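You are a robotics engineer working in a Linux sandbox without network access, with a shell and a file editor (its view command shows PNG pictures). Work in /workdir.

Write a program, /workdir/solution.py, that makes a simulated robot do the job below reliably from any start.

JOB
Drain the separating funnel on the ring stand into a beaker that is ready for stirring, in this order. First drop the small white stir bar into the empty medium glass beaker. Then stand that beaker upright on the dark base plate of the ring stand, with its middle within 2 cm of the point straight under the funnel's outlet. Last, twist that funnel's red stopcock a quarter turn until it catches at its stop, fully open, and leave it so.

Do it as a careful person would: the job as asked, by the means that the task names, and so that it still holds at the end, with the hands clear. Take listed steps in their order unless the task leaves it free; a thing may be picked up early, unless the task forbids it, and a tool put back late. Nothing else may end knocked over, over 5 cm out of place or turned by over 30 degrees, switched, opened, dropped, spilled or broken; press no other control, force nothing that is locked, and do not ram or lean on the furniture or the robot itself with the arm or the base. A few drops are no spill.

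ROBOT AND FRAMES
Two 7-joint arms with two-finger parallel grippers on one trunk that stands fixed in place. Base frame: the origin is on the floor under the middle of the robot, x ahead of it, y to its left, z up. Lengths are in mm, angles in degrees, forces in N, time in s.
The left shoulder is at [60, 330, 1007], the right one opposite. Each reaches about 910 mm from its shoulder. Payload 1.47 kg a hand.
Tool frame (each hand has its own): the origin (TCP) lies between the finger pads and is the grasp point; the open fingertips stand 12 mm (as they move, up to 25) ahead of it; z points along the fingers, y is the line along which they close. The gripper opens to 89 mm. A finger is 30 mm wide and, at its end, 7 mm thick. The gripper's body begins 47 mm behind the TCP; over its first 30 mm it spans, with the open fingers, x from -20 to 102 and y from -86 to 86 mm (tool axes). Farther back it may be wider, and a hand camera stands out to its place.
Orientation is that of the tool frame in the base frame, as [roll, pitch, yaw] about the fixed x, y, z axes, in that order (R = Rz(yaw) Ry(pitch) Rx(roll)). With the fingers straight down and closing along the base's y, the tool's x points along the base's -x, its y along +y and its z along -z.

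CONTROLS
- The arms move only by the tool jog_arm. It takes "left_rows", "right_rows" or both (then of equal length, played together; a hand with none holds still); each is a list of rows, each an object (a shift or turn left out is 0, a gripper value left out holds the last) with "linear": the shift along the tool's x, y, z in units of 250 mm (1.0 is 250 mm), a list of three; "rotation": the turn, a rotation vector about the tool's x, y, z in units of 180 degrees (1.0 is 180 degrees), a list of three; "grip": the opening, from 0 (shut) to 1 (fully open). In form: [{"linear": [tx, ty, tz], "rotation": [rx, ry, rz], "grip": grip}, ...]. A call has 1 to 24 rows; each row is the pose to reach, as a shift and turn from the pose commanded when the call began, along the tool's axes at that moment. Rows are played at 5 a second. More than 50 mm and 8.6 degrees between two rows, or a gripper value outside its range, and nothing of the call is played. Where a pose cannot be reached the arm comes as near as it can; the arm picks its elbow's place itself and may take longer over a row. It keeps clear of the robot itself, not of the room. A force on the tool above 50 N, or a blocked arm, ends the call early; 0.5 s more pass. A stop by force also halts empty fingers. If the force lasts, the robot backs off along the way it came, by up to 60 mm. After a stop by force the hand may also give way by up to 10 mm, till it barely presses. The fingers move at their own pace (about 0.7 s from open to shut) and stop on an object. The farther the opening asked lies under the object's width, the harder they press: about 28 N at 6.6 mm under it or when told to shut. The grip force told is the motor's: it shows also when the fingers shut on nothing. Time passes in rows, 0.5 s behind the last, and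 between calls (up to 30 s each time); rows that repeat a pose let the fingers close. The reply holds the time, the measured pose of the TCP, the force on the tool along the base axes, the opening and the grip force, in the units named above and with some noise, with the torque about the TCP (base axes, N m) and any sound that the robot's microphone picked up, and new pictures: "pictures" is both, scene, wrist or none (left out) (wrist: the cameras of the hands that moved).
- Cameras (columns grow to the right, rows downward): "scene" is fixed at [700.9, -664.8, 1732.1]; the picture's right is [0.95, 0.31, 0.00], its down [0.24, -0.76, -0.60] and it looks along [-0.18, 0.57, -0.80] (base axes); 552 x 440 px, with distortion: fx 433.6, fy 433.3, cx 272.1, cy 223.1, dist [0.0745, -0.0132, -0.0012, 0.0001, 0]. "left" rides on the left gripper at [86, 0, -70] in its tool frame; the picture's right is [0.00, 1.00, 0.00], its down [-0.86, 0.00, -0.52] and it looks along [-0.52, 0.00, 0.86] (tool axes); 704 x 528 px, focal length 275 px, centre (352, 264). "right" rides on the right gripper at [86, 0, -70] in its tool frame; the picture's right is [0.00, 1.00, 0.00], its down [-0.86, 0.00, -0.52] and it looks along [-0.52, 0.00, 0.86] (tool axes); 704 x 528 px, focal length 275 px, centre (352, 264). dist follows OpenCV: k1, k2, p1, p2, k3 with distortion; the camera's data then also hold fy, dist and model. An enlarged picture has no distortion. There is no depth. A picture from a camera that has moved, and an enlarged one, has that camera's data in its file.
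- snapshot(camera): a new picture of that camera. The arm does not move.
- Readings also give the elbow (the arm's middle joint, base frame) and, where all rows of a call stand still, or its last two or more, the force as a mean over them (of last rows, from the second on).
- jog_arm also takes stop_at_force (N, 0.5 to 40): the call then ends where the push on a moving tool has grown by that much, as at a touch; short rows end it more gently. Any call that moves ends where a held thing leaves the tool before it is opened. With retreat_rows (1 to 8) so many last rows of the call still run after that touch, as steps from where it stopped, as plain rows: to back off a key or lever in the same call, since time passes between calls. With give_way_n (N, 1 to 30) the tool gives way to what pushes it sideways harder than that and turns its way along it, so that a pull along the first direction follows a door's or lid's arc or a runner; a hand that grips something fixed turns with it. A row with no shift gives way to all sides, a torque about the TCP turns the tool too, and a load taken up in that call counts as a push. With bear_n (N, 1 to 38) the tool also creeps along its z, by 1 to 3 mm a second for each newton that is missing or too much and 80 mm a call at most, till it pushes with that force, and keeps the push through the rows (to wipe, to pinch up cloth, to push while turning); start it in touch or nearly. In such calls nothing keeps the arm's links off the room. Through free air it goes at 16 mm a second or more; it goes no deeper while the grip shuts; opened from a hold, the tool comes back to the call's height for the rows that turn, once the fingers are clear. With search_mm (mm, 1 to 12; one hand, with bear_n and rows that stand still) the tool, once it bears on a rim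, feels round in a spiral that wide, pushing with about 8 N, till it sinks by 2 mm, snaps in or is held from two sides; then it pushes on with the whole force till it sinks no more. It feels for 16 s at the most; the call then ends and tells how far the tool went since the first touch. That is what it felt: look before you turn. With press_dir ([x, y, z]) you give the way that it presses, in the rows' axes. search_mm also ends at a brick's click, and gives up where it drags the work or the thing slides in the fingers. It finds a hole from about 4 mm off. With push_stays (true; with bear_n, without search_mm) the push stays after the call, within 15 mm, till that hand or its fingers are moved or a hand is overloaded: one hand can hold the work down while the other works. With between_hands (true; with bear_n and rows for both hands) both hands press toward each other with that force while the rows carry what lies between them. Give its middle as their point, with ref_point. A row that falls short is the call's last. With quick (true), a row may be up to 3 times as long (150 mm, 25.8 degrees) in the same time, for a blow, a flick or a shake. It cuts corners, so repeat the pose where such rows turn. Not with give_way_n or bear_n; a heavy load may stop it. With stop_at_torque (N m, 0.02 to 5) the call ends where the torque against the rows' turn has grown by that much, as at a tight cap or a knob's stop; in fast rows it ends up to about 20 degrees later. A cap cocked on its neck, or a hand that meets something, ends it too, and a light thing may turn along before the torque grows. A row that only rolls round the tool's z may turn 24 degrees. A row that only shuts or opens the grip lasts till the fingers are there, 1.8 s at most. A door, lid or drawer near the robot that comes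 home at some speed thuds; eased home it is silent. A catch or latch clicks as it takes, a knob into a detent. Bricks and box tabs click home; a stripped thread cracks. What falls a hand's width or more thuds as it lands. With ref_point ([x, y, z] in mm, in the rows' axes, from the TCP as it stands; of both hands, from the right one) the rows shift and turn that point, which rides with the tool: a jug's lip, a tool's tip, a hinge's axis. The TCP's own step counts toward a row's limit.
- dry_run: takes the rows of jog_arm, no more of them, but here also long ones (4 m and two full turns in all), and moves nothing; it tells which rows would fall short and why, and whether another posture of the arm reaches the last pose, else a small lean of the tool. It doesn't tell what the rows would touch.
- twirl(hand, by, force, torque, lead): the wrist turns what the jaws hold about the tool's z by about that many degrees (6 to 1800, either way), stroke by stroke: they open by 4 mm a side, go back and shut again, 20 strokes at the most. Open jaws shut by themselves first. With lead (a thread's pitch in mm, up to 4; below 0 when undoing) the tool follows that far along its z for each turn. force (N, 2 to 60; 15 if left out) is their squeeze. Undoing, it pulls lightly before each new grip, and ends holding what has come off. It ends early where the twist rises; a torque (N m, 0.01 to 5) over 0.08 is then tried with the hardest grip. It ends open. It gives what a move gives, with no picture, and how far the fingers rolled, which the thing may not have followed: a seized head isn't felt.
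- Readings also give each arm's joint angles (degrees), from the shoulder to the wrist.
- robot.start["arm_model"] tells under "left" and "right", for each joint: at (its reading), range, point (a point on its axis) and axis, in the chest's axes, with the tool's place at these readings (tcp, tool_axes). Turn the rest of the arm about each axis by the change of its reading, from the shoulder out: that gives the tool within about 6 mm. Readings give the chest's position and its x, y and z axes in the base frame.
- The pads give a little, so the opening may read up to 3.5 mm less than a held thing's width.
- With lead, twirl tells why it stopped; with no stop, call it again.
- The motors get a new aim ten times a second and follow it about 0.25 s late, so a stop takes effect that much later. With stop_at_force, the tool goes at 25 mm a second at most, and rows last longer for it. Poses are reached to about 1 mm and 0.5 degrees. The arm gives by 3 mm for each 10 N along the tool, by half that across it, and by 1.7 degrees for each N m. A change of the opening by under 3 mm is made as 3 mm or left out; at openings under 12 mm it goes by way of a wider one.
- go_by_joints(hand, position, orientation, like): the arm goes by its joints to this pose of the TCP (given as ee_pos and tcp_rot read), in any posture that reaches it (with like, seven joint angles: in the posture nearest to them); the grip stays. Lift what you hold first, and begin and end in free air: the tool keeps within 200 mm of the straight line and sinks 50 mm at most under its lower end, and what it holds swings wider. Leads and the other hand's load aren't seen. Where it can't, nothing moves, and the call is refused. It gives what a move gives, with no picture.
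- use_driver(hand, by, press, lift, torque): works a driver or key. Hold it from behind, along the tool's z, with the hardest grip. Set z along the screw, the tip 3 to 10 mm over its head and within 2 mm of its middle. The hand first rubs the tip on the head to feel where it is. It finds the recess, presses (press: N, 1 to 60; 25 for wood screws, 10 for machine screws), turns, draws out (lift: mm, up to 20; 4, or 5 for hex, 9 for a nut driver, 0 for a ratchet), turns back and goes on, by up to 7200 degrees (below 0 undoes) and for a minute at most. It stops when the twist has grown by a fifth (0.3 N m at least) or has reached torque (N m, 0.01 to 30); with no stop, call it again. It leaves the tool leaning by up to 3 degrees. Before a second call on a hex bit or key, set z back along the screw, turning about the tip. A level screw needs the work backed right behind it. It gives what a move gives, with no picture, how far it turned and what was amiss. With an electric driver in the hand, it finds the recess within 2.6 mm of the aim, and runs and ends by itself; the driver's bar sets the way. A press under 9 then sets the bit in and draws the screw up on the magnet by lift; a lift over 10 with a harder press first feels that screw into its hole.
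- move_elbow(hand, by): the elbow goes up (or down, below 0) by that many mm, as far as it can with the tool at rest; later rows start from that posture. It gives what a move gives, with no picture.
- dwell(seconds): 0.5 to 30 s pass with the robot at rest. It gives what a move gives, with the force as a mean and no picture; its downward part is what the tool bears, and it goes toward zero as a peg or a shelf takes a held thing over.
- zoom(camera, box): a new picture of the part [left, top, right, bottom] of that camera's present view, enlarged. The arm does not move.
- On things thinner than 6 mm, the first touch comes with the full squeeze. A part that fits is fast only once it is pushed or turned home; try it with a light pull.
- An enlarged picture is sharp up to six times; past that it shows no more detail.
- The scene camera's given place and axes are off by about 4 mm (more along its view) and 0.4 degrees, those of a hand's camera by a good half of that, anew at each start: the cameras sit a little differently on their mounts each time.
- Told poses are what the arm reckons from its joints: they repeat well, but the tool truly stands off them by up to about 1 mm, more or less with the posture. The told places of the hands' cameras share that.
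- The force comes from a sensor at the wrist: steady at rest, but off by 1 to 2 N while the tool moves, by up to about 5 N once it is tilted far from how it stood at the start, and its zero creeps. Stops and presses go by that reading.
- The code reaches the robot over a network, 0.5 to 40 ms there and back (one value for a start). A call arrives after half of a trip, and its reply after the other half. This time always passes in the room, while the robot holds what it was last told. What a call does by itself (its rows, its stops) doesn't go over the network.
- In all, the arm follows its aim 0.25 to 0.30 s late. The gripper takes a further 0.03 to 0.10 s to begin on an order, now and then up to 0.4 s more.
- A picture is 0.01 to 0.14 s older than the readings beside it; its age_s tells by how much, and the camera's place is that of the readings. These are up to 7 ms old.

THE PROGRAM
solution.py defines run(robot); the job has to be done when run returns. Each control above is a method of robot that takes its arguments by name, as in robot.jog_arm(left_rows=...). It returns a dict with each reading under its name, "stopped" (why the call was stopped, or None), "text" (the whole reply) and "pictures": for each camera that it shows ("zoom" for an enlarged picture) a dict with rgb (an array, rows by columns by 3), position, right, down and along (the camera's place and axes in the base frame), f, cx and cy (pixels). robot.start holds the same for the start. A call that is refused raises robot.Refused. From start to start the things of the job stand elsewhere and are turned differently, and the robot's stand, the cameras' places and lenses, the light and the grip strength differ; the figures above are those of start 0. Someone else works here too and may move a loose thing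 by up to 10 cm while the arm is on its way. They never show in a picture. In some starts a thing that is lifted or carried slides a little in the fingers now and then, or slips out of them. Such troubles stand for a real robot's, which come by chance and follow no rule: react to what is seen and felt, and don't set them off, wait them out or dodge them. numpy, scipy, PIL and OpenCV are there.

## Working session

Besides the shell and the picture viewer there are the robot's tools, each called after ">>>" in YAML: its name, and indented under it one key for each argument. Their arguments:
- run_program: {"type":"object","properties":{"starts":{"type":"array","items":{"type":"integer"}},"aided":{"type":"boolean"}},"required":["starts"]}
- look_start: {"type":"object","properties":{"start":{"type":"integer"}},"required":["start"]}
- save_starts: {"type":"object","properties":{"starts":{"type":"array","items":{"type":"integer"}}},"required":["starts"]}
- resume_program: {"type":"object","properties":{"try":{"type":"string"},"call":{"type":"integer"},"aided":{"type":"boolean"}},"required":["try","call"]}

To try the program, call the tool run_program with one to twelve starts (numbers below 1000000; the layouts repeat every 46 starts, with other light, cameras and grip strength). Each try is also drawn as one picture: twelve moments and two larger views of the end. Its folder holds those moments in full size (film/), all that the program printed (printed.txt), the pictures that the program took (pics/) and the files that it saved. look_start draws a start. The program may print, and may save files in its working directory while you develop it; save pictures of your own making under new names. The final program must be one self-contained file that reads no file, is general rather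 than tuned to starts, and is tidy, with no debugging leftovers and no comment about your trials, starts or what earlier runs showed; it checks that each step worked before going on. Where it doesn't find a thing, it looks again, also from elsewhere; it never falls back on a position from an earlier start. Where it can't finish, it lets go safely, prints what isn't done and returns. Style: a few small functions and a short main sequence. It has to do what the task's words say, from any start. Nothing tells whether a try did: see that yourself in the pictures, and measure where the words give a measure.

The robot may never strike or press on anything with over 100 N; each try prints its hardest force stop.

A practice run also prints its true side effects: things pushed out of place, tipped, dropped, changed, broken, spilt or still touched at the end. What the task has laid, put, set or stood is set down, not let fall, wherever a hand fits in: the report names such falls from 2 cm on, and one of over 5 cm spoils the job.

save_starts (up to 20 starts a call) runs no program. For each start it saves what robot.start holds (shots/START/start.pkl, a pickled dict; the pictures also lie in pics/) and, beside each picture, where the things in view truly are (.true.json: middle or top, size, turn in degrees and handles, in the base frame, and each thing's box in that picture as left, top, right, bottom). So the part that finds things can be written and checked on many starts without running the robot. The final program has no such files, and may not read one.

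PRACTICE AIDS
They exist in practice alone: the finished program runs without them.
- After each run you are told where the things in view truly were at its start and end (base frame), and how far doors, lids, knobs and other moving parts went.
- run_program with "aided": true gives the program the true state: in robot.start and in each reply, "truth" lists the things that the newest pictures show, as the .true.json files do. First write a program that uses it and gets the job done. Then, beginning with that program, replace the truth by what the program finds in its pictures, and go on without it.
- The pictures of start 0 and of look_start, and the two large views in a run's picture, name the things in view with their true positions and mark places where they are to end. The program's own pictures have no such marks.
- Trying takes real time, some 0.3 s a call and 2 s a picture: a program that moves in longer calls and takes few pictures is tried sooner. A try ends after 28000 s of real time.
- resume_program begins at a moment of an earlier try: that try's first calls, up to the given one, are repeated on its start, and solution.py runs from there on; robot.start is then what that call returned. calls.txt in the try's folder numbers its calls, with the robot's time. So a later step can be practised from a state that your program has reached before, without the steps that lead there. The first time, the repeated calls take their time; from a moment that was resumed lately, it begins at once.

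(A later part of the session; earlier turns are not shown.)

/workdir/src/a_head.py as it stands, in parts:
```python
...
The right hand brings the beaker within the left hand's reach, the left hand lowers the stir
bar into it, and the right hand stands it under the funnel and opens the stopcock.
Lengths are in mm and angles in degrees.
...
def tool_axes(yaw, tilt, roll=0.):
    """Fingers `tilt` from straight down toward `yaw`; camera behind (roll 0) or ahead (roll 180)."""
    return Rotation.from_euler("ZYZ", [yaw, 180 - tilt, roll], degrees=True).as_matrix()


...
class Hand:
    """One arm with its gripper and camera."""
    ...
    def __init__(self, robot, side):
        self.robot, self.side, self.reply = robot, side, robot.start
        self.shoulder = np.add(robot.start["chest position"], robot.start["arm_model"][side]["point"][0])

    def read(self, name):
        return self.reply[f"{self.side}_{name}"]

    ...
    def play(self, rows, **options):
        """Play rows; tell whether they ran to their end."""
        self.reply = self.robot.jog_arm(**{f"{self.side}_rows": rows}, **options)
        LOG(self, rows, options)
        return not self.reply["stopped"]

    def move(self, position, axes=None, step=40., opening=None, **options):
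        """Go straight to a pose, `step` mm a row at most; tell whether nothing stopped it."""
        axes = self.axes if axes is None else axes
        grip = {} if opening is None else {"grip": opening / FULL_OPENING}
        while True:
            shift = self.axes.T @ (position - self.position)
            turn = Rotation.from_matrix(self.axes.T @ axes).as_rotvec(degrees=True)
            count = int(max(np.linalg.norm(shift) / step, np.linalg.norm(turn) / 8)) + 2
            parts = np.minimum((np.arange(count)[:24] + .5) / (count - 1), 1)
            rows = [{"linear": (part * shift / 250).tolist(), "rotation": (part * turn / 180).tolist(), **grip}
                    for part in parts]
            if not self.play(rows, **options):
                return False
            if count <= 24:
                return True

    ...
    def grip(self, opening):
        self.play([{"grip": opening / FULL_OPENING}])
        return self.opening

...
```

View /workdir/pics/a.png

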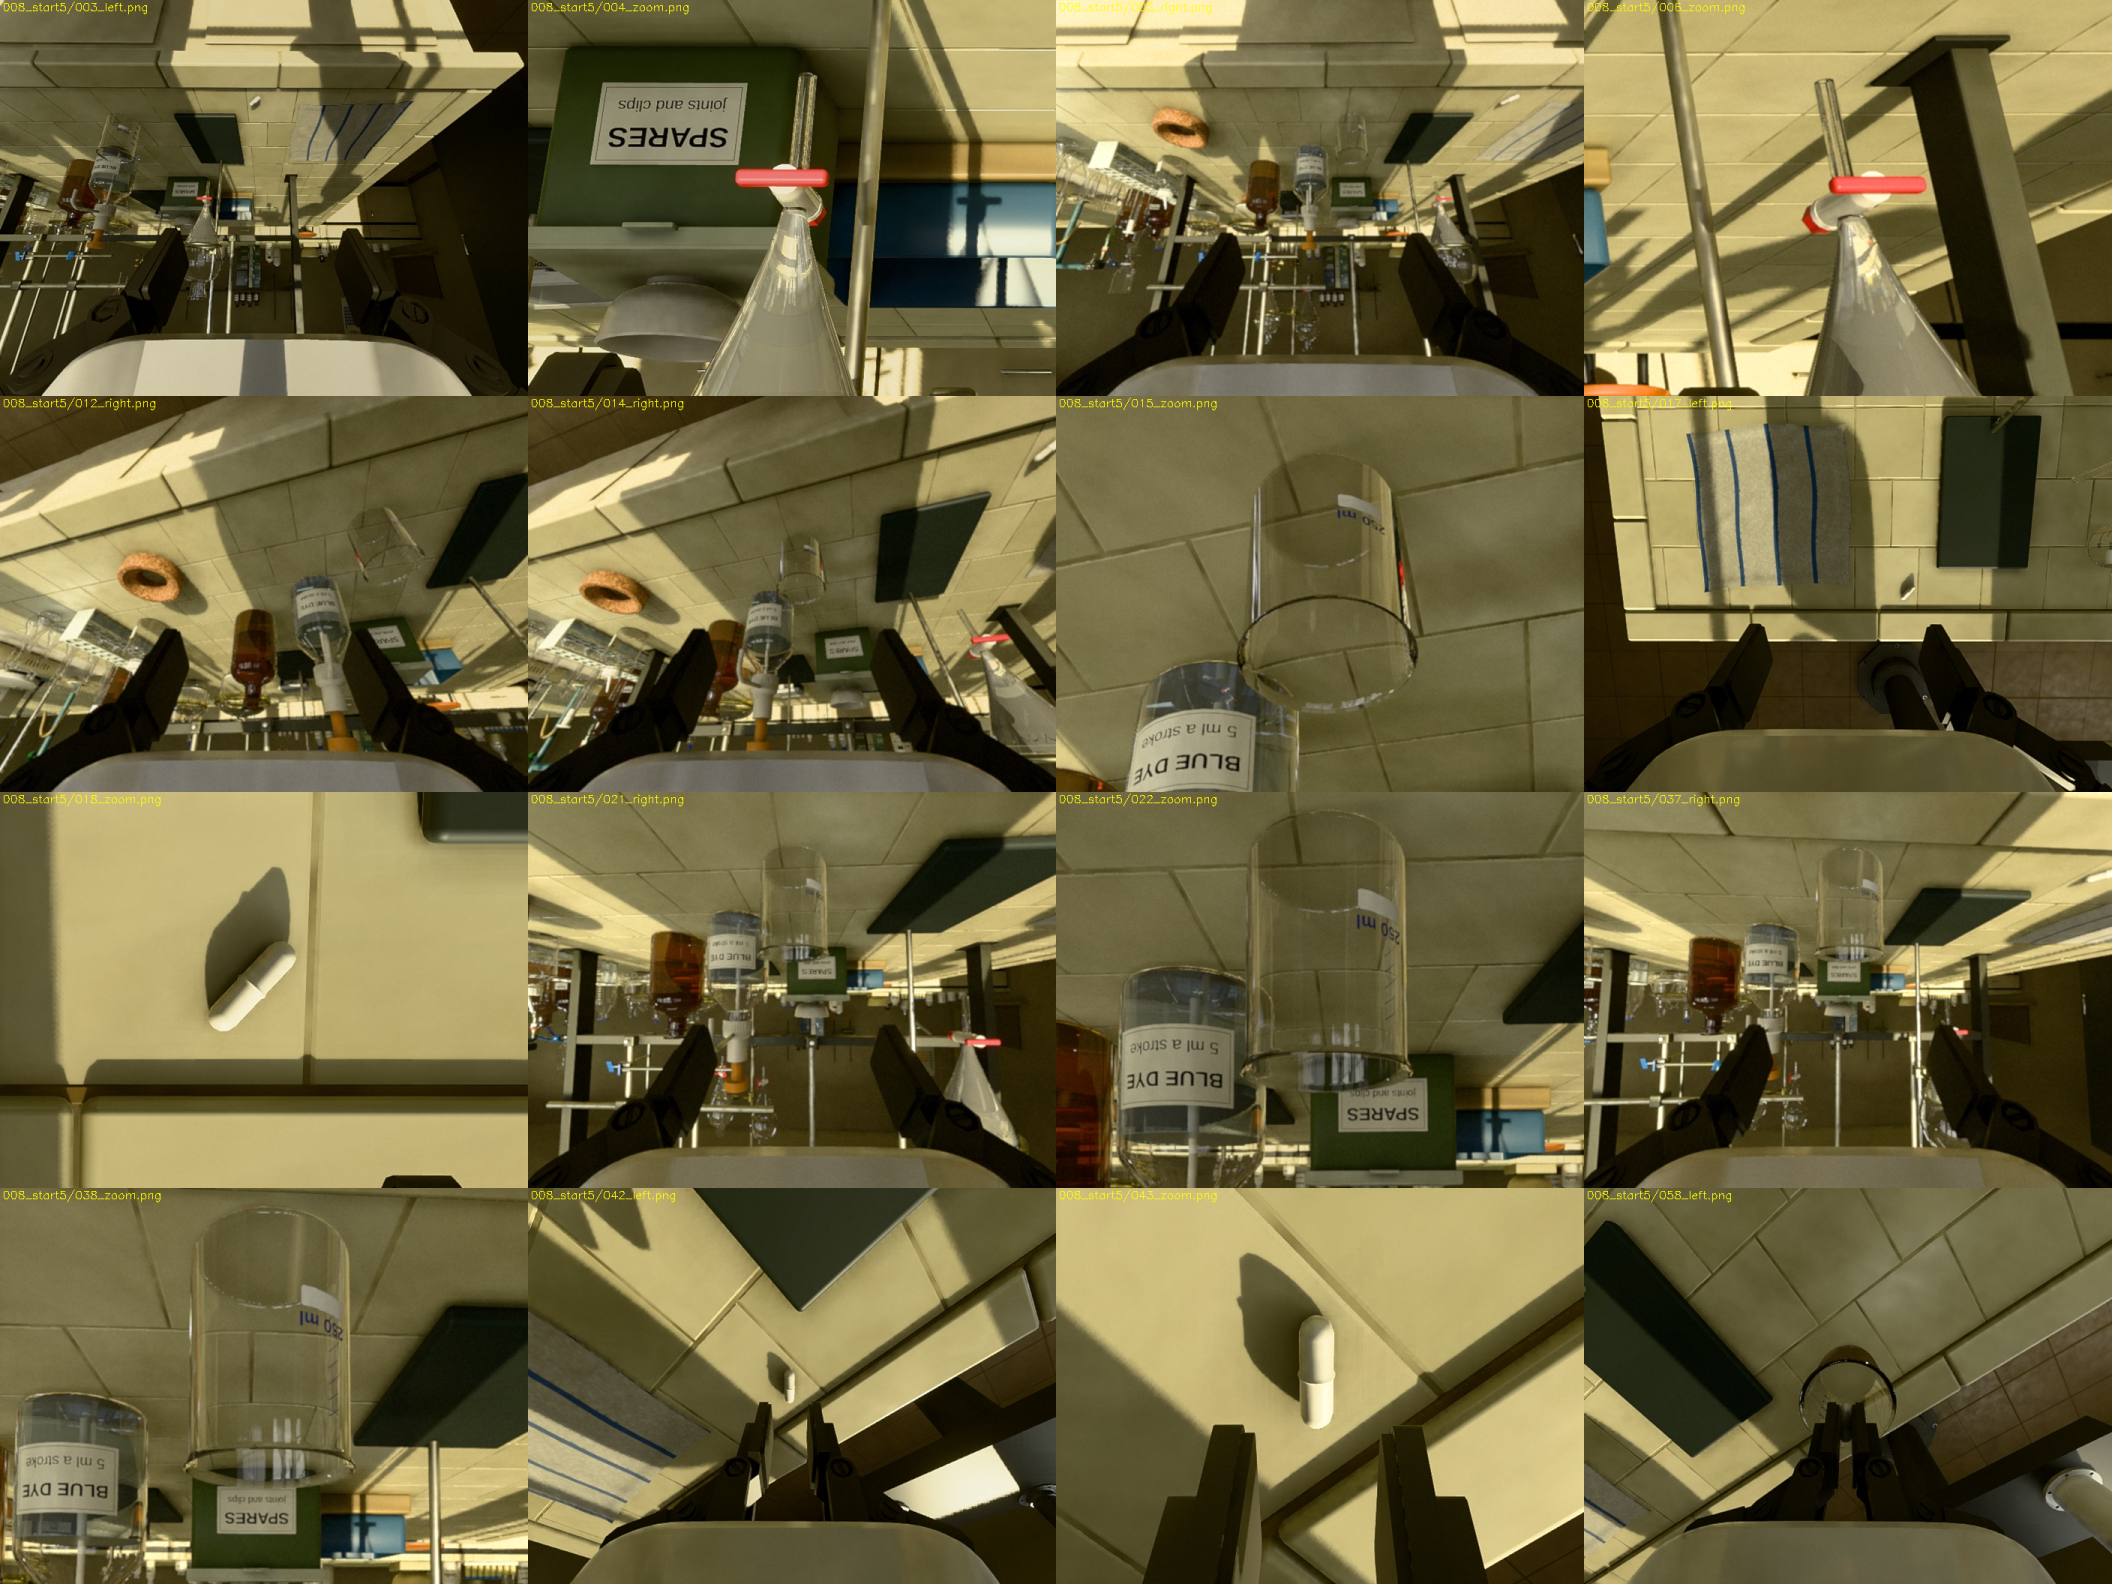

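View /workdir/pics/b.png

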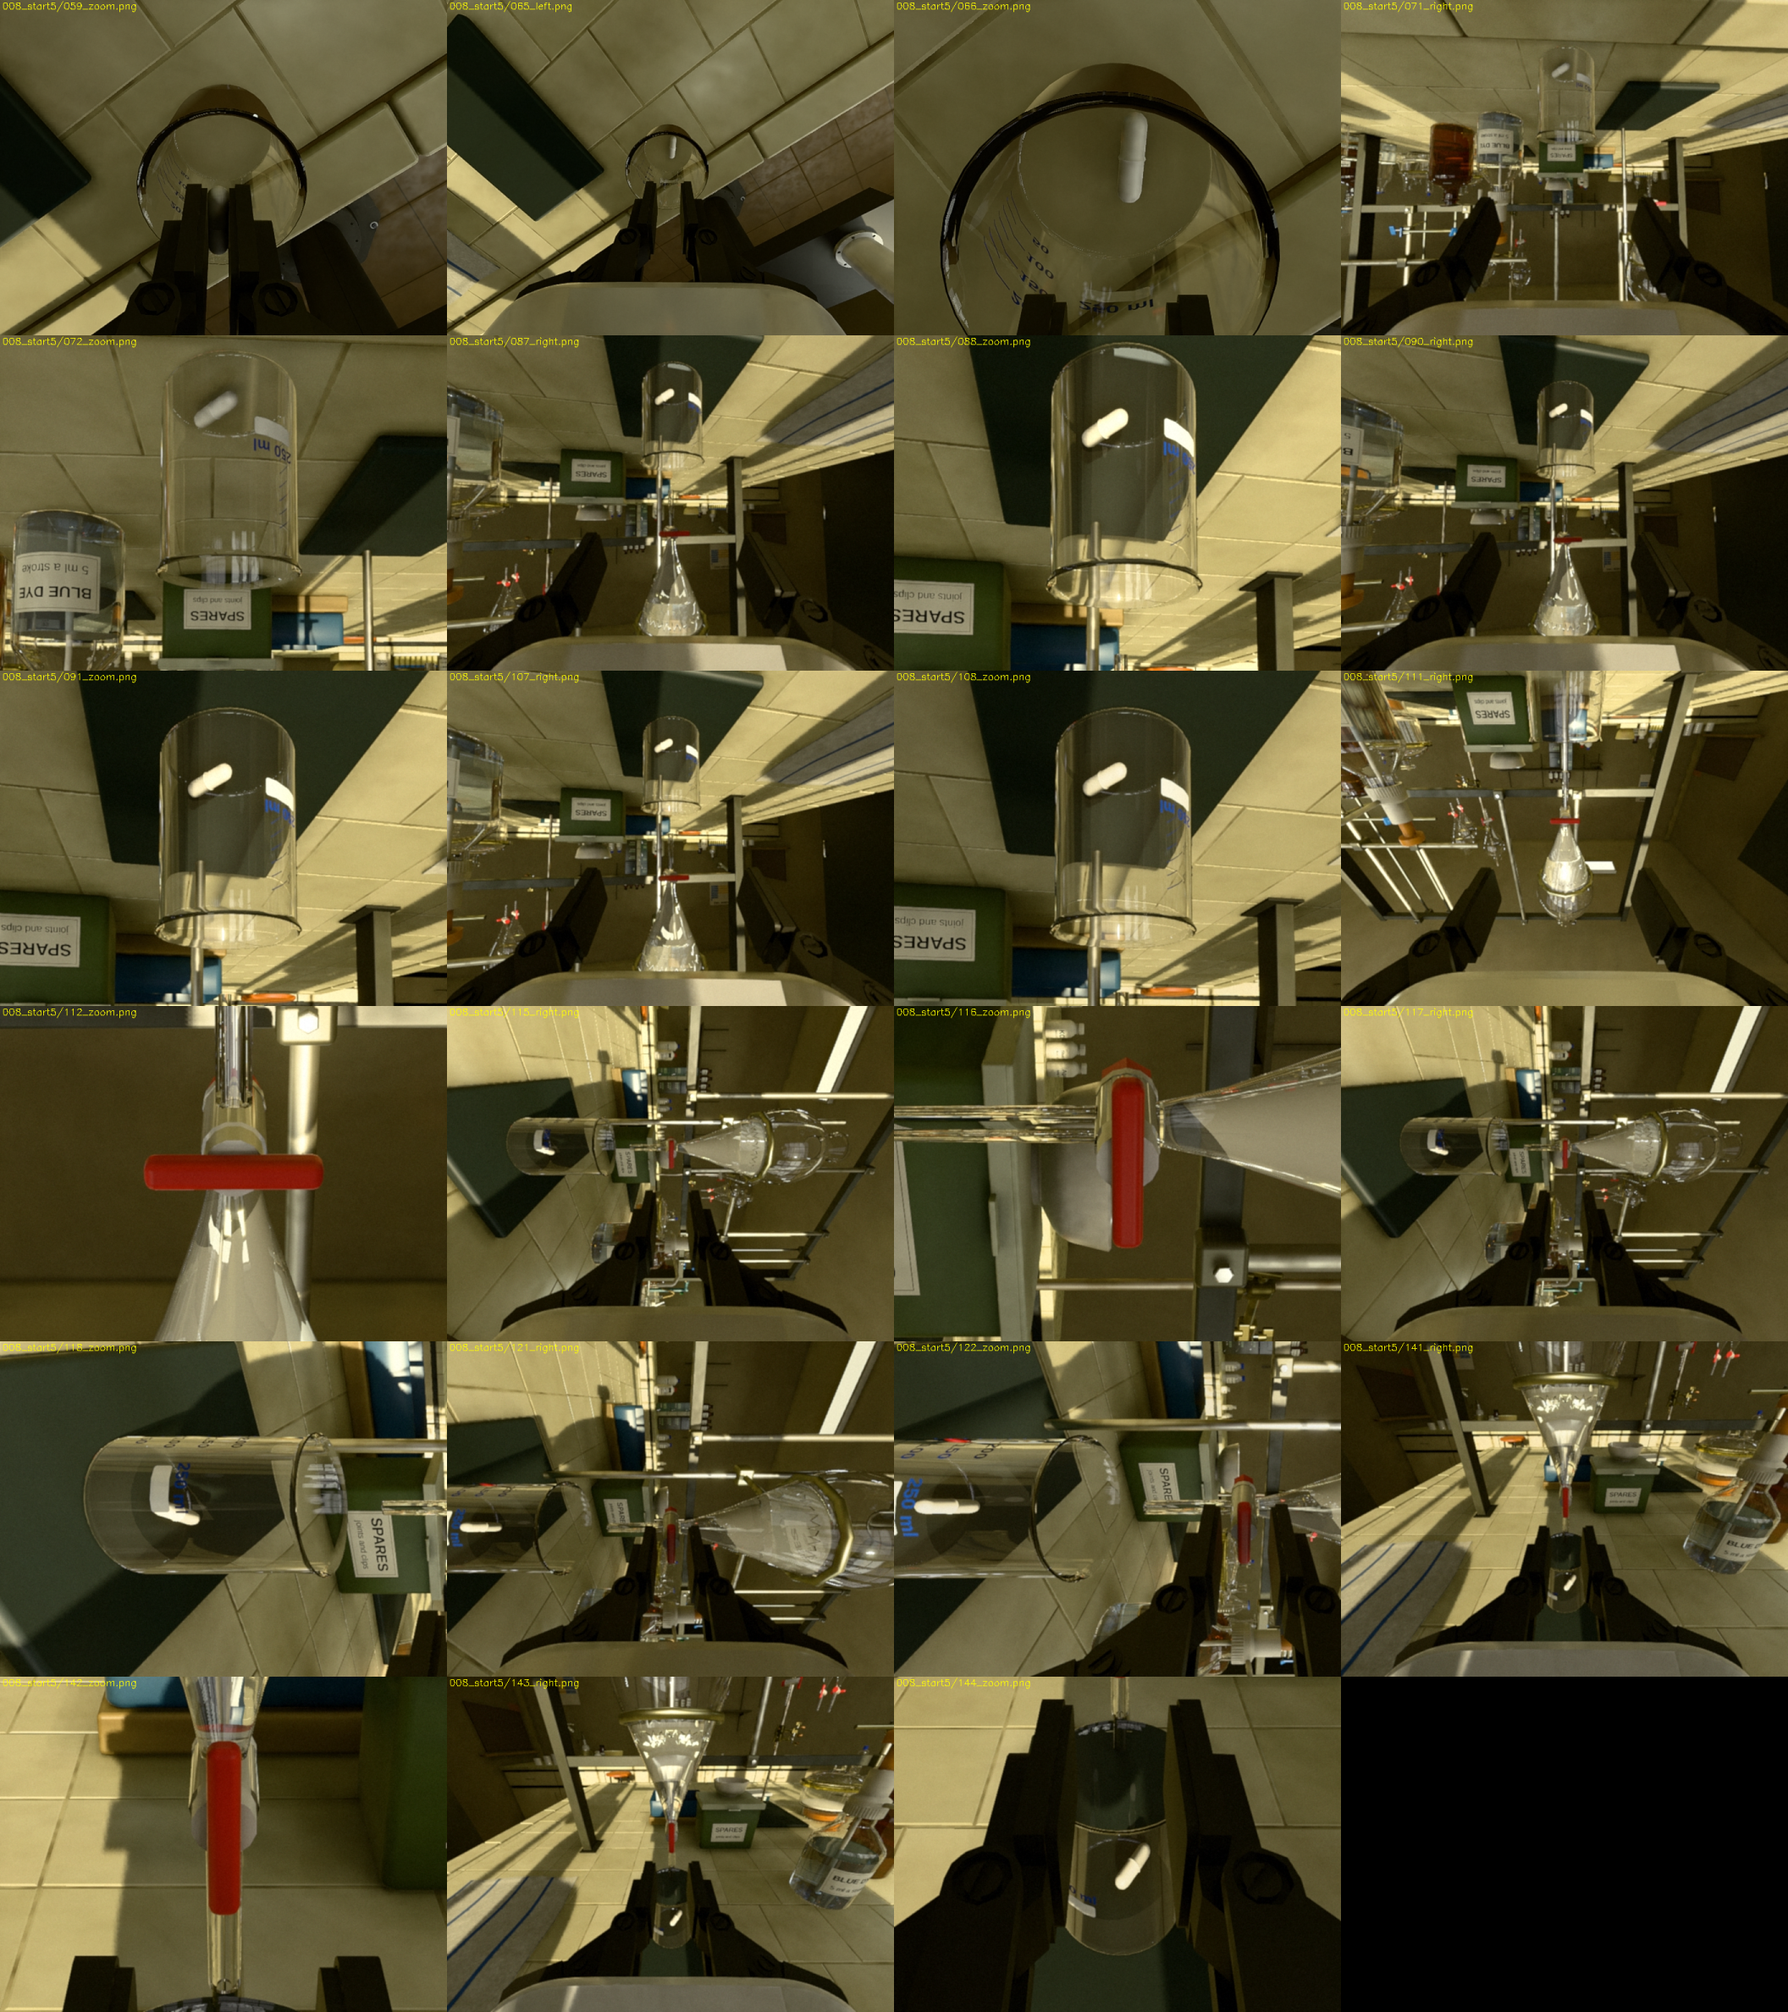

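```bash
cd /workdir; awk '$2>114 && $2<126' runs/008_start5/calls.txt; cat > src/x_cock.py <<'E'
def run(robot):
    right = Hand(robot, "right")
    right.shoulder = None
    def state(tag):
        r = robot.snapshot(camera='right')
        print(tag, [(t['name'][:14], t.get('centre'), t.get('tilt'), t.get('yaw'), t.get('now')) for t in r['truth'] if t['name'][:3] in ('sep',) or 'stopcock' in t['name']])
        return np.array([t for t in r['truth'] if 'stopcock' in t['name']][0]['handles'][0])
    for depth, dy, dz in EXP:
        right.move(np.array([640., 70, 1084]), tool_axes(0, 90, 90), opening=22)
        handle = state(f'=== {depth} {dy} {dz}')
        right.move(handle + [-45, dy, dz]); right.move(handle + [-25 + depth, dy, dz], step=3)
        right.grip(0); state('gripped')
        right.play([{"rotation": [0, 0, a / 180]} for a in np.arange(4, 81, 4)], stop_at_torque=.5); print(right.reply['text'][:150].replace('\n', '|'))
        right.play([{"rotation": [0, 0, a / 180]} for a in np.arange(1, 25, 1)], stop_at_torque=.25); print([l for l in right.reply['text'].split('\n') if not l.startswith(('left', 'right_', 'chest'))], right.read('tcp_rot'), [k for k in right.reply if not k.startswith(('left', 'right_', 'chest'))])
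        state('turned')
        p = right.position; A = right.axes
        right.grip(22); state('released')
        right.grip(0)
        right.play([{"rotation": [0, 0, -a / 180]} for a in np.arange(4, 81, 4)]); right.play([{"rotation": [0, 0, -a / 180]} for a in np.arange(1, 25, 1)], stop_at_torque=.25)
        right.grip(22); right.move(right.position - [50, 0, 0])
EXP = [(2, 0, 0), (6.5, 0, 0), (2, 2, 0), (2, 0, -2), (2, -2, 2)]
E
sed 's/np.add(robot.start\["chest position"\], robot.start\["arm_model"\]\[side\]\["point"\]\[0\])/np.array([60, 330 if side == "left" else -330, 1007.])/' src/a_head.py | cat - src/b_aided.py src/x_cock.py > solution.py
```

```text
87 114.9 s jog_arm
88 114.9 s snapshot
89 114.9 s zoom
90 116.3 s jog_arm
91 117.6 s jog_arm
92 117.6 s snapshot
93 117.6 s zoom
94 120.9 s jog_arm
95 120.9 s snapshot
96 121.0 s zoom
97 121.0 s snapshot
98 121.0 s zoom
99 122.2 s jog_arm
100 124.5 s jog_arm
101 124.5 s snapshot
102 124.6 s zoom
103 125.5 s jog_arm
```

>>> resume_program:
  try: "008_start5"
  call: 94
  aided: true

```text
start 5: the program ran to its end; ended at 260 s after 80 calls; force stops 0; side effects: none; picture: runs/009_start5/film.png
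truly, at the start (base frame, mm): magnetic stir bar middle [622.0, 184.0, 904.0], turned -42.0 degrees; medium glass beaker middle [695.0, -131.0, 947.0], turned -167.0 degrees; ring stand base top [740.0, 70.0, 912.0], turned -90.0 degrees; ring stand stopcock middle [734.0, 70.0, 1084.0], turned to 0.0 degrees (shut 0.0, open 90.0); separating funnel middle [740.0, 70.0, 1161.0], turned 0.0 degrees
truly, at the end (base frame, mm): magnetic stir bar middle [751.0, 62.0, 920.0], turned -38.0 degrees; medium glass beaker middle [740.0, 71.0, 959.0], turned -163.0 degrees; ring stand base top [740.0, 70.0, 912.0], turned -90.0 degrees; ring stand stopcock middle [742.0, 66.0, 1086.0], turned to 89.2 degrees (shut 0.0, open 90.0); separating funnel middle [742.0, 69.0, 1164.0], turned 3.0 degrees; ring stand middle [770.0, 70.0, 1150.0], turned -90.0 degrees; glass cloth middle [752.0, 398.0, 901.0], its own corners [[621.0, 515.0, 903.0], [633.0, 276.0, 901.0], [875.0, 286.0, 902.0], [863.0, 525.0, 901.0]], 100% lying open; dispenser head middle [790.0, -230.0, 1022.0], turned -90.0 degrees; dispenser piston middle [830.0, -230.0, 1166.0], slid to -0.0 (shut 0.0, open 30.0); dye bottle middle [830.0, -230.0, 992.0], turned -90.0 degrees; green storage box lid middle [1050.0, -85.0, 1028.0], turned -90.0 degrees
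truly, parts that move: ring stand stopcock turns from 0 (shut) to 90 (open) degrees: 0 at the start, 0 to 90 on the way, 89.2 at the end; dispenser piston slides from 0 (shut) to 30 (open) mm: -0 at the start, -0 to -0 on the way, -0 at the end
nd sto', [737.0, 66.0, 1086.0], None, None, -0.0), ('separating fun', [741.0, 69.0, 1164.0], 3, 0.0, None)]
  t=232.8 r n=2 p=[678.3, 64.1, 1087.3] q=[49, 25, -9, 97, -118, 49, 44] F=[-0.3, 1.1, 0.9] T=[0.02, 0.07, -0.2] w=21.8 0.1  
  t=235.1 r n=9 p=[700.2, 63.5, 1087.4] q=[48, 28, -9, 92, -118, 46, 43] F=[0.0, 0.7, 0.9] T=[0.02, 0.09, -0.15] w=21.8 0.1  
  t=237.1 r n=1 p=[699.9, 63.6, 1088.3] q=[47, 28, -9, 92, -118, 46, 43] F=[-0.2, 0.5, -2.2] T=[0.01, 0.23, -0.13] w=5.9 27.4  
gripped [('ring stand sto', [738.0, 66.0, 1089.0], None, None, 2.1), ('separating fun', [743.0, 69.0, 1167.0], 2, 0.0, None)]
  t=241.7 r n=20 p=[699.4, 64.0, 1088.7] q=[41, 27, 0, 92, -121, 49, 122] F=[-2.3, 0.9, -1.3] T=[0.0, -0.07, -0.12] w=5.9 27.5  
time: 241.7|left_ee_pos: [510.0, 400.2, 1129.6]|left_tcp_rot: [-179.9, -10.2, 0.1]|left_ft_force: [0.0, -0.3, -0.5]|left_ft_torque: [0.03, -0.01, 0.01
  t=244.8 r n=24 p=[698.6, 65.3, 1088.2] q=[40, 27, 1, 93, -121, 49, 130] F=[-1.0, 1.3, -1.2] T=[-0.08, 0.11, -0.1] w=5.9 27.4 stopped in row 11 (right hand): the torque grew by the amount asked; the commanded pose is now the measured one 
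['time: 244.8', "right joints allow a turn about the tool's z of: [40.0, -310.0]", 'stopped in row 11 (right hand): the torque grew by the amount asked; the commanded pose is now the measured one'] [92.8, -89.0, 87.6] ['stopped', 'text', 'time', "right joints allow a turn about the tool's z of", 'stopped in row 11 (right hand)', 'truth', 'pictures']
turned [('ring stand sto', [736.0, 66.0, 1091.0], None, None, 90.0), ('separating fun', [742.0, 68.0, 1169.0], 1, 2.0, None)]
  t=246.6 r n=1 p=[698.8, 65.1, 1088.0] q=[40, 28, 1, 92, -121, 49, 131] F=[-0.1, 0.6, 1.0] T=[0.03, 0.1, -0.13] w=21.8 0.0  
released [('ring stand sto', [740.0, 67.0, 1086.0], None, None, 90.0), ('separating fun', [742.0, 69.0, 1164.0], 4, 3.0, None)]
  t=247.6 r n=1 p=[698.8, 65.1, 1087.9] q=[40, 28, 1, 92, -121, 49, 131] F=[-0.3, 0.6, 1.0] T=[0.02, 0.1, -0.14] w=0.0 22.4  
  t=252.1 r n=20 p=[698.8, 64.9, 1087.7] q=[45, 28, -6, 92, -119, 47, 52] F=[-0.1, 0.9, 1.0] T=[0.02, 0.09, -0.18] w=0.0 22.6  
  t=257.5 r n=24 p=[698.4, 65.5, 1087.7] q=[47, 28, -8, 92, -119, 46, 29] F=[-0.1, 0.7, 1.1] T=[0.01, 0.1, -0.15] w=0.0 22.5  
  t=258.4 r n=1 p=[698.4, 65.5, 1087.7] q=[47, 28, -8, 92, -119, 46, 29] F=[0.0, 0.7, 1.1] T=[0.02, 0.1, -0.15] w=21.8 0.0  
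  t=259.6 r n=3 p=[648.4, 65.5, 1087.6] q=[50, 21, -7, 103, -119, 52, 30] F=[-0.5, 0.8, 0.5] T=[0.02, 0.03, -0.17] w=21.8 0.1
```

```bash
cd /workdir; d=$(ls -d runs/* | tail -1); echo $d; cat $d/printed.txt | cut -c1-330
```

```text
runs/009_start5
  t=121.9 r n=2 p=[640.6, 69.9, 1084.7] q=[59, 21, -15, 103, -116, 51, 45] F=[-0.2, 0.6, 1.0] T=[0.03, 0.09, -0.13] w=21.4 0.0  
=== 2 0 0 [('ring stand sto', [734.0, 70.0, 1084.0], None, None, 0.0), ('separating fun', [740.0, 70.0, 1162.0], 0, 0.0, None)]
  t=123.1 r n=2 p=[674.3, 70.2, 1084.0] q=[56, 26, -16, 96, -116, 47, 44] F=[-0.3, 0.6, 0.7] T=[0.02, 0.05, -0.15] w=21.4 0.2  
  t=125.4 r n=9 p=[697.9, 69.9, 1083.6] q=[54, 29, -16, 91, -116, 44, 44] F=[-0.1, 0.5, 0.6] T=[0.02, 0.05, -0.12] w=21.4 0.1  
  t=126.6 r n=1 p=[696.1, 70.2, 1084.4] q=[54, 29, -16, 92, -116, 44, 44] F=[-2.4, 0.1, 2.2] T=[0.06, 0.06, -0.17] w=5.9 27.2  
gripped [('ring stand sto', [734.0, 70.0, 1085.0], None, None, -0.0), ('separating fun', [740.0, 70.0, 1162.0], 0, 0.0, None)]
  t=131.2 r n=20 p=[696.4, 70.4, 1084.7] q=[48, 28, -9, 92, -118, 47, 123] F=[-2.8, -0.9, 2.2] T=[0.0, 0.0, -0.16] w=5.9 27.1  
time: 131.2|left_ee_pos: [509.9, 400.1, 1129.6]|left_tcp_rot: [-179.9, -10.3, 0.1]|left_ft_force: [-0.1, -0.3, -0.5]|left_ft_torque: [0.03, -0.02, 0.0
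  t=134.2 r n=24 p=[696.5, 70.5, 1084.8] q=[48, 28, -8, 92, -118, 47, 133] F=[-0.3, 0.7, 1.3] T=[-0.04, 0.0, -0.12] w=5.9 27.5 stopped in row 13 (right hand): the torque grew by the amount asked; the commanded pose is now the measured one 
['time: 134.2', "right joints allow a turn about the tool's z of: [40.0, -310.0]", 'stopped in row 13 (right hand): the torque grew by the amount asked; the commanded pose is now the measured one'] [-44.4, -89.8, -135.6] ['stopped', 'text', 'time', "right joints allow a turn about the tool's z of", 'stopped in row 13 (right hand
turned [('ring stand sto', [734.0, 70.0, 1085.0], None, None, 90.0), ('separating fun', [740.0, 70.0, 1163.0], 0, 0.0, None)]
  t=135.2 r n=1 p=[696.5, 70.5, 1084.7] q=[48, 28, -8, 92, -118, 47, 133] F=[-0.1, 0.6, 0.9] T=[0.03, 0.08, -0.13] w=21.8 0.0  
released [('ring stand sto', [734.0, 70.0, 1085.0], None, None, 90.0), ('separating fun', [740.0, 70.0, 1163.0], 0, 0.0, None)]
  t=136.2 r n=1 p=[696.5, 70.5, 1084.8] q=[48, 28, -8, 92, -118, 47, 133] F=[0.0, 0.6, 1.2] T=[-0.01, 0.09, -0.11] w=5.9 27.2  
  t=140.7 r n=20 p=[696.5, 70.1, 1085.1] q=[52, 29, -14, 92, -116, 45, 54] F=[-0.2, 0.4, 1.2] T=[0.03, 0.15, -0.14] w=5.9 27.2  
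  t=143.7 r n=24 p=[696.5, 70.0, 1085.2] q=[53, 29, -15, 92, -117, 45, 44] F=[-0.2, 0.5, 2.4] T=[0.15, 0.07, -0.17] w=5.9 27.1 stopped in row 13 (right hand): the torque grew by the amount asked; the commanded pose is now the measured one 
  t=144.7 r n=1 p=[696.5, 70.0, 1085.0] q=[53, 29, -15, 92, -117, 45, 44] F=[-0.1, 0.8, 1.0] T=[0.03, 0.1, -0.15] w=21.8 0.2  
  t=145.9 r n=3 p=[646.5, 69.7, 1085.1] q=[57, 22, -14, 102, -117, 51, 45] F=[0.3, 0.8, 1.2] T=[0.03, 0.12, -0.18] w=21.8 0.1  
  t=146.8 r n=2 p=[639.7, 70.9, 1083.7] q=[58, 21, -14, 103, -116, 51, 45] F=[0.0, 0.8, 0.7] T=[0.02, 0.06, -0.16] w=21.8 0.0  
=== 6.5 0 0 [('ring stand sto', [734.0, 70.0, 1086.0], None, None, 0.0), ('separating fun', [740.0, 70.0, 1163.0], 0, 0.0, None)]
  t=148.0 r n=2 p=[676.0, 69.3, 1086.4] q=[54, 26, -14, 96, -116, 47, 44] F=[-0.2, 0.5, 0.6] T=[0.02, 0.04, -0.12] w=21.8 0.0  
  t=150.5 r n=10 p=[700.5, 69.9, 1085.7] q=[52, 29, -14, 91, -116, 45, 43] F=[-0.3, 0.6, 0.9] T=[0.03, 0.08, -0.14] w=21.8 0.0  
  t=151.7 r n=1 p=[701.4, 70.0, 1085.2] q=[52, 30, -14, 90, -116, 45, 43] F=[-0.4, 0.8, 1.0] T=[0.05, 0.02, -0.16] w=11.7 28.4  
gripped [('ring stand sto', [734.0, 70.0, 1086.0], None, None, 0.0), ('separating fun', [740.0, 70.0, 1163.0], 0, 0.0, None)]
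  t=157.1 r n=20 p=[701.3, 70.1, 1085.4] q=[45, 29, -5, 91, -118, 47, 121] F=[-0.3, 0.8, 0.7] T=[0.03, 0.07, -0.22] w=11.3 27.9  
time: 157.1|left_ee_pos: [510.1, 400.2, 1129.5]|left_tcp_rot: [-179.9, -10.2, 0.1]|left_ft_force: [0.0, -0.3, -0.3]|left_ft_torque: [0.03, -0.02, 0.01
  t=164.2 r n=24 p=[701.1, 70.5, 1086.0] q=[45, 29, -6, 91, -118, 47, 142] F=[-0.8, 1.6, 0.9] T=[-0.07, 0.07, -0.12] w=12.1 27.9 stopped in row 22 (right hand): the torque grew by the amount asked; the commanded pose is now the measured one 
['time: 164.2', "right joints allow a turn about the tool's z of: [30.0, -320.0]", 'stopped in row 22 (right hand): the torque grew by the amount asked; the commanded pose is now the measured one'] [-89.9, -80.0, -90.1] ['stopped', 'text', 'time', "right joints allow a turn about the tool's z of", 'stopped in row 22 (right hand)
turned [('ring stand sto', [734.0, 70.0, 1086.0], None, None, 90.0), ('separating fun', [740.0, 70.0, 1164.0], 0, 0.0, None)]
  t=166.0 r n=1 p=[700.9, 70.5, 1085.2] q=[45, 29, -6, 91, -118, 48, 142] F=[-0.2, 0.6, 1.1] T=[0.04, 0.11, -0.15] w=21.4 0.0  
released [('ring stand sto', [734.0, 70.0, 1086.0], None, None, 90.0), ('separating fun', [740.0, 70.0, 1164.0], 0, 0.0, None)]
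  t=167.0 r n=1 p=[700.8, 70.6, 1085.0] q=[45, 29, -6, 91, -118, 48, 142] F=[-0.1, 0.8, 1.2] T=[-0.05, 0.13, -0.17] w=12.1 28.4  
  t=171.6 r n=20 p=[700.5, 70.0, 1085.6] q=[50, 29, -12, 91, -116, 45, 63] F=[0.0, 0.7, 0.8] T=[0.04, 0.06, -0.15] w=11.7 27.7  
  t=177.3 r n=24 p=[701.2, 70.0, 1085.8] q=[52, 29, -14, 90, -116, 45, 39] F=[-1.0, -1.8, 0.9] T=[0.16, 0.05, -0.19] w=11.7 28.2  
  t=178.3 r n=1 p=[700.5, 70.7, 1085.6] q=[52, 29, -14, 90, -116, 45, 39] F=[-0.1, 0.7, 0.8] T=[0.02, 0.07, -0.15] w=21.4 0.0  
  t=179.5 r n=3 p=[650.6, 70.8, 1085.1] q=[56, 22, -13, 101, -116, 50, 40] F=[0.0, 0.9, 0.8] T=[0.03, 0.08, -0.19] w=21.4 0.1  
  t=180.4 r n=2 p=[640.2, 69.7, 1084.1] q=[56, 21, -12, 103, -116, 52, 45] F=[-0.1, 0.5, 1.0] T=[0.03, 0.1, -0.12] w=21.4 0.0  
=== 2 2 0 [('ring stand sto', [734.0, 70.0, 1086.0], None, None, -0.0), ('separating fun', [740.0, 70.0, 1164.0], 0, 0.0, None)]
  t=181.4 r n=2 p=[675.6, 72.1, 1086.6] q=[53, 26, -12, 96, -116, 48, 44] F=[-0.2, 1.2, 0.9] T=[0.02, 0.08, -0.22] w=21.4 0.0  
  t=183.8 r n=9 p=[696.0, 72.1, 1085.4] q=[53, 29, -15, 91, -116, 45, 44] F=[-0.2, 0.7, 0.8] T=[0.03, 0.07, -0.15] w=21.4 0.1  
  t=184.7 r n=1 p=[696.1, 72.1, 1085.6] q=[53, 29, -15, 91, -116, 45, 44] F=[0.0, 0.5, 1.1] T=[0.03, 0.02, -0.12] w=5.9 27.6  
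gripped [('ring stand sto', [734.0, 70.0, 1086.0], None, None, -0.0), ('separating fun', [740.0, 70.0, 1164.0], 0, 0.0, None)]
  t=189.3 r n=20 p=[697.0, 71.1, 1087.1] q=[46, 28, -6, 91, -118, 48, 122] F=[1.5, 0.5, 4.2] T=[0.02, 0.0, -0.11] w=5.9 27.2  
time: 189.3|left_ee_pos: [510.0, 400.2, 1129.6]|left_tcp_rot: [-179.9, -10.2, 0.1]|left_ft_force: [0.1, -0.3, -0.3]|left_ft_torque: [0.03, 0.0, 0.01]|
  t=192.4 r n=24 p=[696.6, 72.4, 1087.3] q=[45, 28, -5, 91, -118, 48, 133] F=[0.6, 1.7, 2.5] T=[0.03, 0.09, -0.15] w=5.9 27.2 stopped in row 13 (right hand): the torque grew by the amount asked; the commanded pose is now the measured one 
['time: 192.4', "right joints allow a turn about the tool's z of: [40.0, -310.0]", 'stopped in row 13 (right hand): the torque grew by the amount asked; the commanded pose is now the measured one'] [-85.1, -88.9, -95.1] ['stopped', 'text', 'time', "right joints allow a turn about the tool's z of", 'stopped in row 13 (right hand)
turned [('ring stand sto', [734.0, 72.0, 1086.0], None, None, 90.0), ('separating fun', [740.0, 71.0, 1164.0], 1, 0.0, None)]
  t=193.3 r n=1 p=[696.7, 71.3, 1087.3] q=[45, 28, -5, 92, -118, 48, 132] F=[0.1, 0.8, 0.9] T=[0.03, 0.09, -0.16] w=21.8 0.1  
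released [('ring stand sto', [734.0, 72.0, 1086.0], None, None, 89.9), ('separating fun', [740.0, 71.0, 1164.0], 1, 0.0, None)]
  t=194.5 r n=1 p=[696.7, 71.5, 1087.4] q=[45, 28, -5, 92, -118, 48, 132] F=[0.3, 1.0, 1.2] T=[0.0, 0.08, -0.14] w=5.9 27.6  
  t=199.9 r n=20 p=[696.6, 71.2, 1087.2] q=[50, 29, -11, 91, -117, 46, 54] F=[0.0, 0.5, 0.8] T=[0.03, 0.22, -0.13] w=5.9 27.5  
  t=203.4 r n=24 p=[696.9, 70.1, 1087.8] q=[51, 29, -12, 91, -116, 47, 40] F=[-0.3, -0.2, 0.9] T=[0.13, 0.16, -0.16] w=5.9 27.2 stopped in row 16 (right hand): the torque grew by the amount asked; the commanded pose is now the measured one 
  t=205.2 r n=1 p=[697.2, 69.0, 1087.2] q=[51, 29, -12, 91, -116, 47, 40] F=[0.0, 0.7, 0.9] T=[0.03, 0.08, -0.16] w=21.8 0.0  
  t=206.4 r n=3 p=[646.7, 68.9, 1087.2] q=[55, 22, -11, 102, -116, 52, 41] F=[0.3, 0.7, 0.8] T=[0.04, 0.08, -0.17] w=21.8 0.2  
  t=207.3 r n=2 p=[639.8, 70.4, 1084.6] q=[55, 21, -11, 103, -116, 52, 45] F=[-0.1, 0.7, 0.8] T=[0.02, 0.07, -0.16] w=21.8 0.1  
=== 2 0 -2 [('ring stand sto', [736.0, 67.0, 1086.0], None, None, -0.0), ('separating fun', [741.0, 69.0, 1164.0], 2, -1.0, None)]
  t=208.3 r n=2 p=[677.9, 67.0, 1083.4] q=[52, 26, -12, 96, -117, 48, 44] F=[-0.6, 0.8, 0.8] T=[0.03, 0.07, -0.17] w=21.8 0.1  
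  t=210.7 r n=9 p=[698.7, 66.2, 1083.4] q=[50, 29, -12, 92, -117, 46, 44] F=[0.0, 0.7, 0.7] T=[0.02, 0.07, -0.15] w=21.8 0.0  
  t=211.6 r n=1 p=[699.0, 67.2, 1085.3] q=[50, 29, -12, 92, -118, 46, 44] F=[0.6, 1.4, 4.0] T=[0.02, 0.04, -0.11] w=5.9 27.2  
gripped [('ring stand sto', [736.0, 67.0, 1086.0], None, None, 1.7), ('separating fun', [741.0, 69.0, 1164.0], 2, -1.0, None)]
  t=216.2 r n=20 p=[698.0, 67.9, 1085.0] q=[43, 28, -3, 92, -120, 49, 123] F=[-1.9, 1.8, 3.6] T=[0.01, -0.15, -0.07] w=5.9 27.5  
time: 216.2|left_ee_pos: [509.9, 400.2, 1129.6]|left_tcp_rot: [-179.9, -10.2, 0.1]|left_ft_force: [0.1, -0.4, -0.4]|left_ft_torque: [0.04, -0.01, 0.01
  t=218.9 r n=24 p=[698.4, 68.2, 1084.8] q=[42, 28, -2, 92, -120, 49, 132] F=[-0.2, 2.0, 2.9] T=[-0.02, 0.08, -0.06] w=5.9 27.5 stopped in row 11 (right hand): the torque grew by the amount asked; the commanded pose is now the measured one 
['time: 218.9', "right joints allow a turn about the tool's z of: [40.0, -310.0]", 'stopped in row 11 (right hand): the torque grew by the amount asked; the commanded pose is now the measured one'] [58.7, -88.7, 121.4] ['stopped', 'text', 'time', "right joints allow a turn about the tool's z of", 'stopped in row 11 (right hand)'
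turned [('ring stand sto', [736.0, 68.0, 1086.0], None, None, 90.0), ('separating fun', [741.0, 69.0, 1164.0], 2, -1.0, None)]
  t=219.8 r n=1 p=[698.5, 68.2, 1084.6] q=[42, 28, -2, 92, -120, 49, 132] F=[0.0, 0.7, 0.9] T=[0.03, 0.08, -0.15] w=21.8 0.1  
released [('ring stand sto', [736.0, 68.0, 1086.0], None, None, 90.0), ('separating fun', [741.0, 69.0, 1164.0], 2, -1.0, None)]
  t=221.0 r n=1 p=[698.5, 68.3, 1084.9] q=[42, 28, -2, 92, -121, 49, 132] F=[0.0, 0.9, 1.1] T=[0.02, 0.06, -0.11] w=5.9 27.5  
  t=225.6 r n=20 p=[698.7, 67.7, 1084.8] q=[48, 29, -9, 92, -118, 48, 53] F=[0.4, 0.5, 1.3] T=[0.05, 0.12, -0.08] w=5.9 27.2  
  t=228.7 r n=24 p=[699.0, 66.2, 1084.8] q=[48, 29, -10, 92, -119, 47, 42] F=[-0.1, -0.3, 1.0] T=[0.08, 0.09, -0.23] w=5.9 27.5 stopped in row 13 (right hand): the torque grew by the amount asked; the commanded pose is now the measured one 
  t=229.7 r n=1 p=[699.0, 66.2, 1084.8] q=[48, 29, -10, 92, -119, 47, 42] F=[-0.1, 0.5, 1.1] T=[0.03, 0.12, -0.12] w=21.8 0.1  
  t=230.8 r n=3 p=[648.9, 66.1, 1084.7] q=[52, 22, -8, 102, -118, 53, 43] F=[0.1, 0.2, 1.3] T=[0.03, 0.15, -0.08] w=21.8 0.1  
  t=231.8 r n=2 p=[640.1, 70.2, 1084.9] q=[52, 21, -8, 103, -117, 53, 44] F=[0.1, 0.4, 0.8] T=[0.02, 0.05, -0.11] w=21.8 0.1  
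=== 2 -2 2 [('ring stand sto', [737.0, 66.0, 1086.0], None, None, -0.0), ('separating fun', [741.0, 69.0, 1164.0], 3, 0.0, None)]
  t=232.8 r n=2 p=[678.3, 64.1, 1087.3] q=[49, 25, -9, 97, -118, 49, 44] F=[-0.3, 1.1, 0.9] T=[0.02, 0.07, -0.2] w=21.8 0.1  
  t=235.1 r n=9 p=[700.2, 63.5, 1087.4] q=[48, 28, -9, 92, -118, 46, 43] F=[0.0, 0.7, 0.9] T=[0.02, 0.09, -0.15] w=21.8 0.1  
  t=237.1 r n=1 p=[699.9, 63.6, 1088.3] q=[47, 28, -9, 92, -118, 46, 43] F=[-0.2, 0.5, -2.2] T=[0.01, 0.23, -0.13] w=5.9 27.4  
gripped [('ring stand sto', [738.0, 66.0, 1089.0], None, None, 2.1), ('separating fun', [743.0, 69.0, 1167.0], 2, 0.0, None)]
  t=241.7 r n=20 p=[699.4, 64.0, 1088.7] q=[41, 27, 0, 92, -121, 49, 122] F=[-2.3, 0.9, -1.3] T=[0.0, -0.07, -0.12] w=5.9 27.5  
time: 241.7|left_ee_pos: [510.0, 400.2, 1129.6]|left_tcp_rot: [-179.9, -10.2, 0.1]|left_ft_force: [0.0, -0.3, -0.5]|left_ft_torque: [0.03, -0.01, 0.01
  t=244.8 r n=24 p=[698.6, 65.3, 1088.2] q=[40, 27, 1, 93, -121, 49, 130] F=[-1.0, 1.3, -1.2] T=[-0.08, 0.11, -0.1] w=5.9 27.4 stopped in row 11 (right hand): the torque grew by the amount asked; the commanded pose is now the measured one 
['time: 244.8', "right joints allow a turn about the tool's z of: [40.0, -310.0]", 'stopped in row 11 (right hand): the torque grew by the amount asked; the commanded pose is now the measured one'] [92.8, -89.0, 87.6] ['stopped', 'text', 'time', "right joints allow a turn about the tool's z of", 'stopped in row 11 (right hand)',
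turned [('ring stand sto', [736.0, 66.0, 1091.0], None, None, 90.0), ('separating fun', [742.0, 68.0, 1169.0], 1, 2.0, None)]
  t=246.6 r n=1 p=[698.8, 65.1, 1088.0] q=[40, 28, 1, 92, -121, 49, 131] F=[-0.1, 0.6, 1.0] T=[0.03, 0.1, -0.13] w=21.8 0.0  
released [('ring stand sto', [740.0, 67.0, 1086.0], None, None, 90.0), ('separating fun', [742.0, 69.0, 1164.0], 4, 3.0, None)]
  t=247.6 r n=1 p=[698.8, 65.1, 1087.9] q=[40, 28, 1, 92, -121, 49, 131] F=[-0.3, 0.6, 1.0] T=[0.02, 0.1, -0.14] w=0.0 22.4  
  t=252.1 r n=20 p=[698.8, 64.9, 1087.7] q=[45, 28, -6, 92, -119, 47, 52] F=[-0.1, 0.9, 1.0] T=[0.02, 0.09, -0.18] w=0.0 22.6  
  t=257.5 r n=24 p=[698.4, 65.5, 1087.7] q=[47, 28, -8, 92, -119, 46, 29] F=[-0.1, 0.7, 1.1] T=[0.01, 0.1, -0.15] w=0.0 22.5  
  t=258.4 r n=1 p=[698.4, 65.5, 1087.7] q=[47, 28, -8, 92, -119, 46, 29] F=[0.0, 0.7, 1.1] T=[0.02, 0.1, -0.15] w=21.8 0.0  
  t=259.6 r n=3 p=[648.4, 65.5, 1087.6] q=[50, 21, -7, 103, -119, 52, 30] F=[-0.5, 0.8, 0.5] T=[0.02, 0.03, -0.17] w=21.8 0.1  
```

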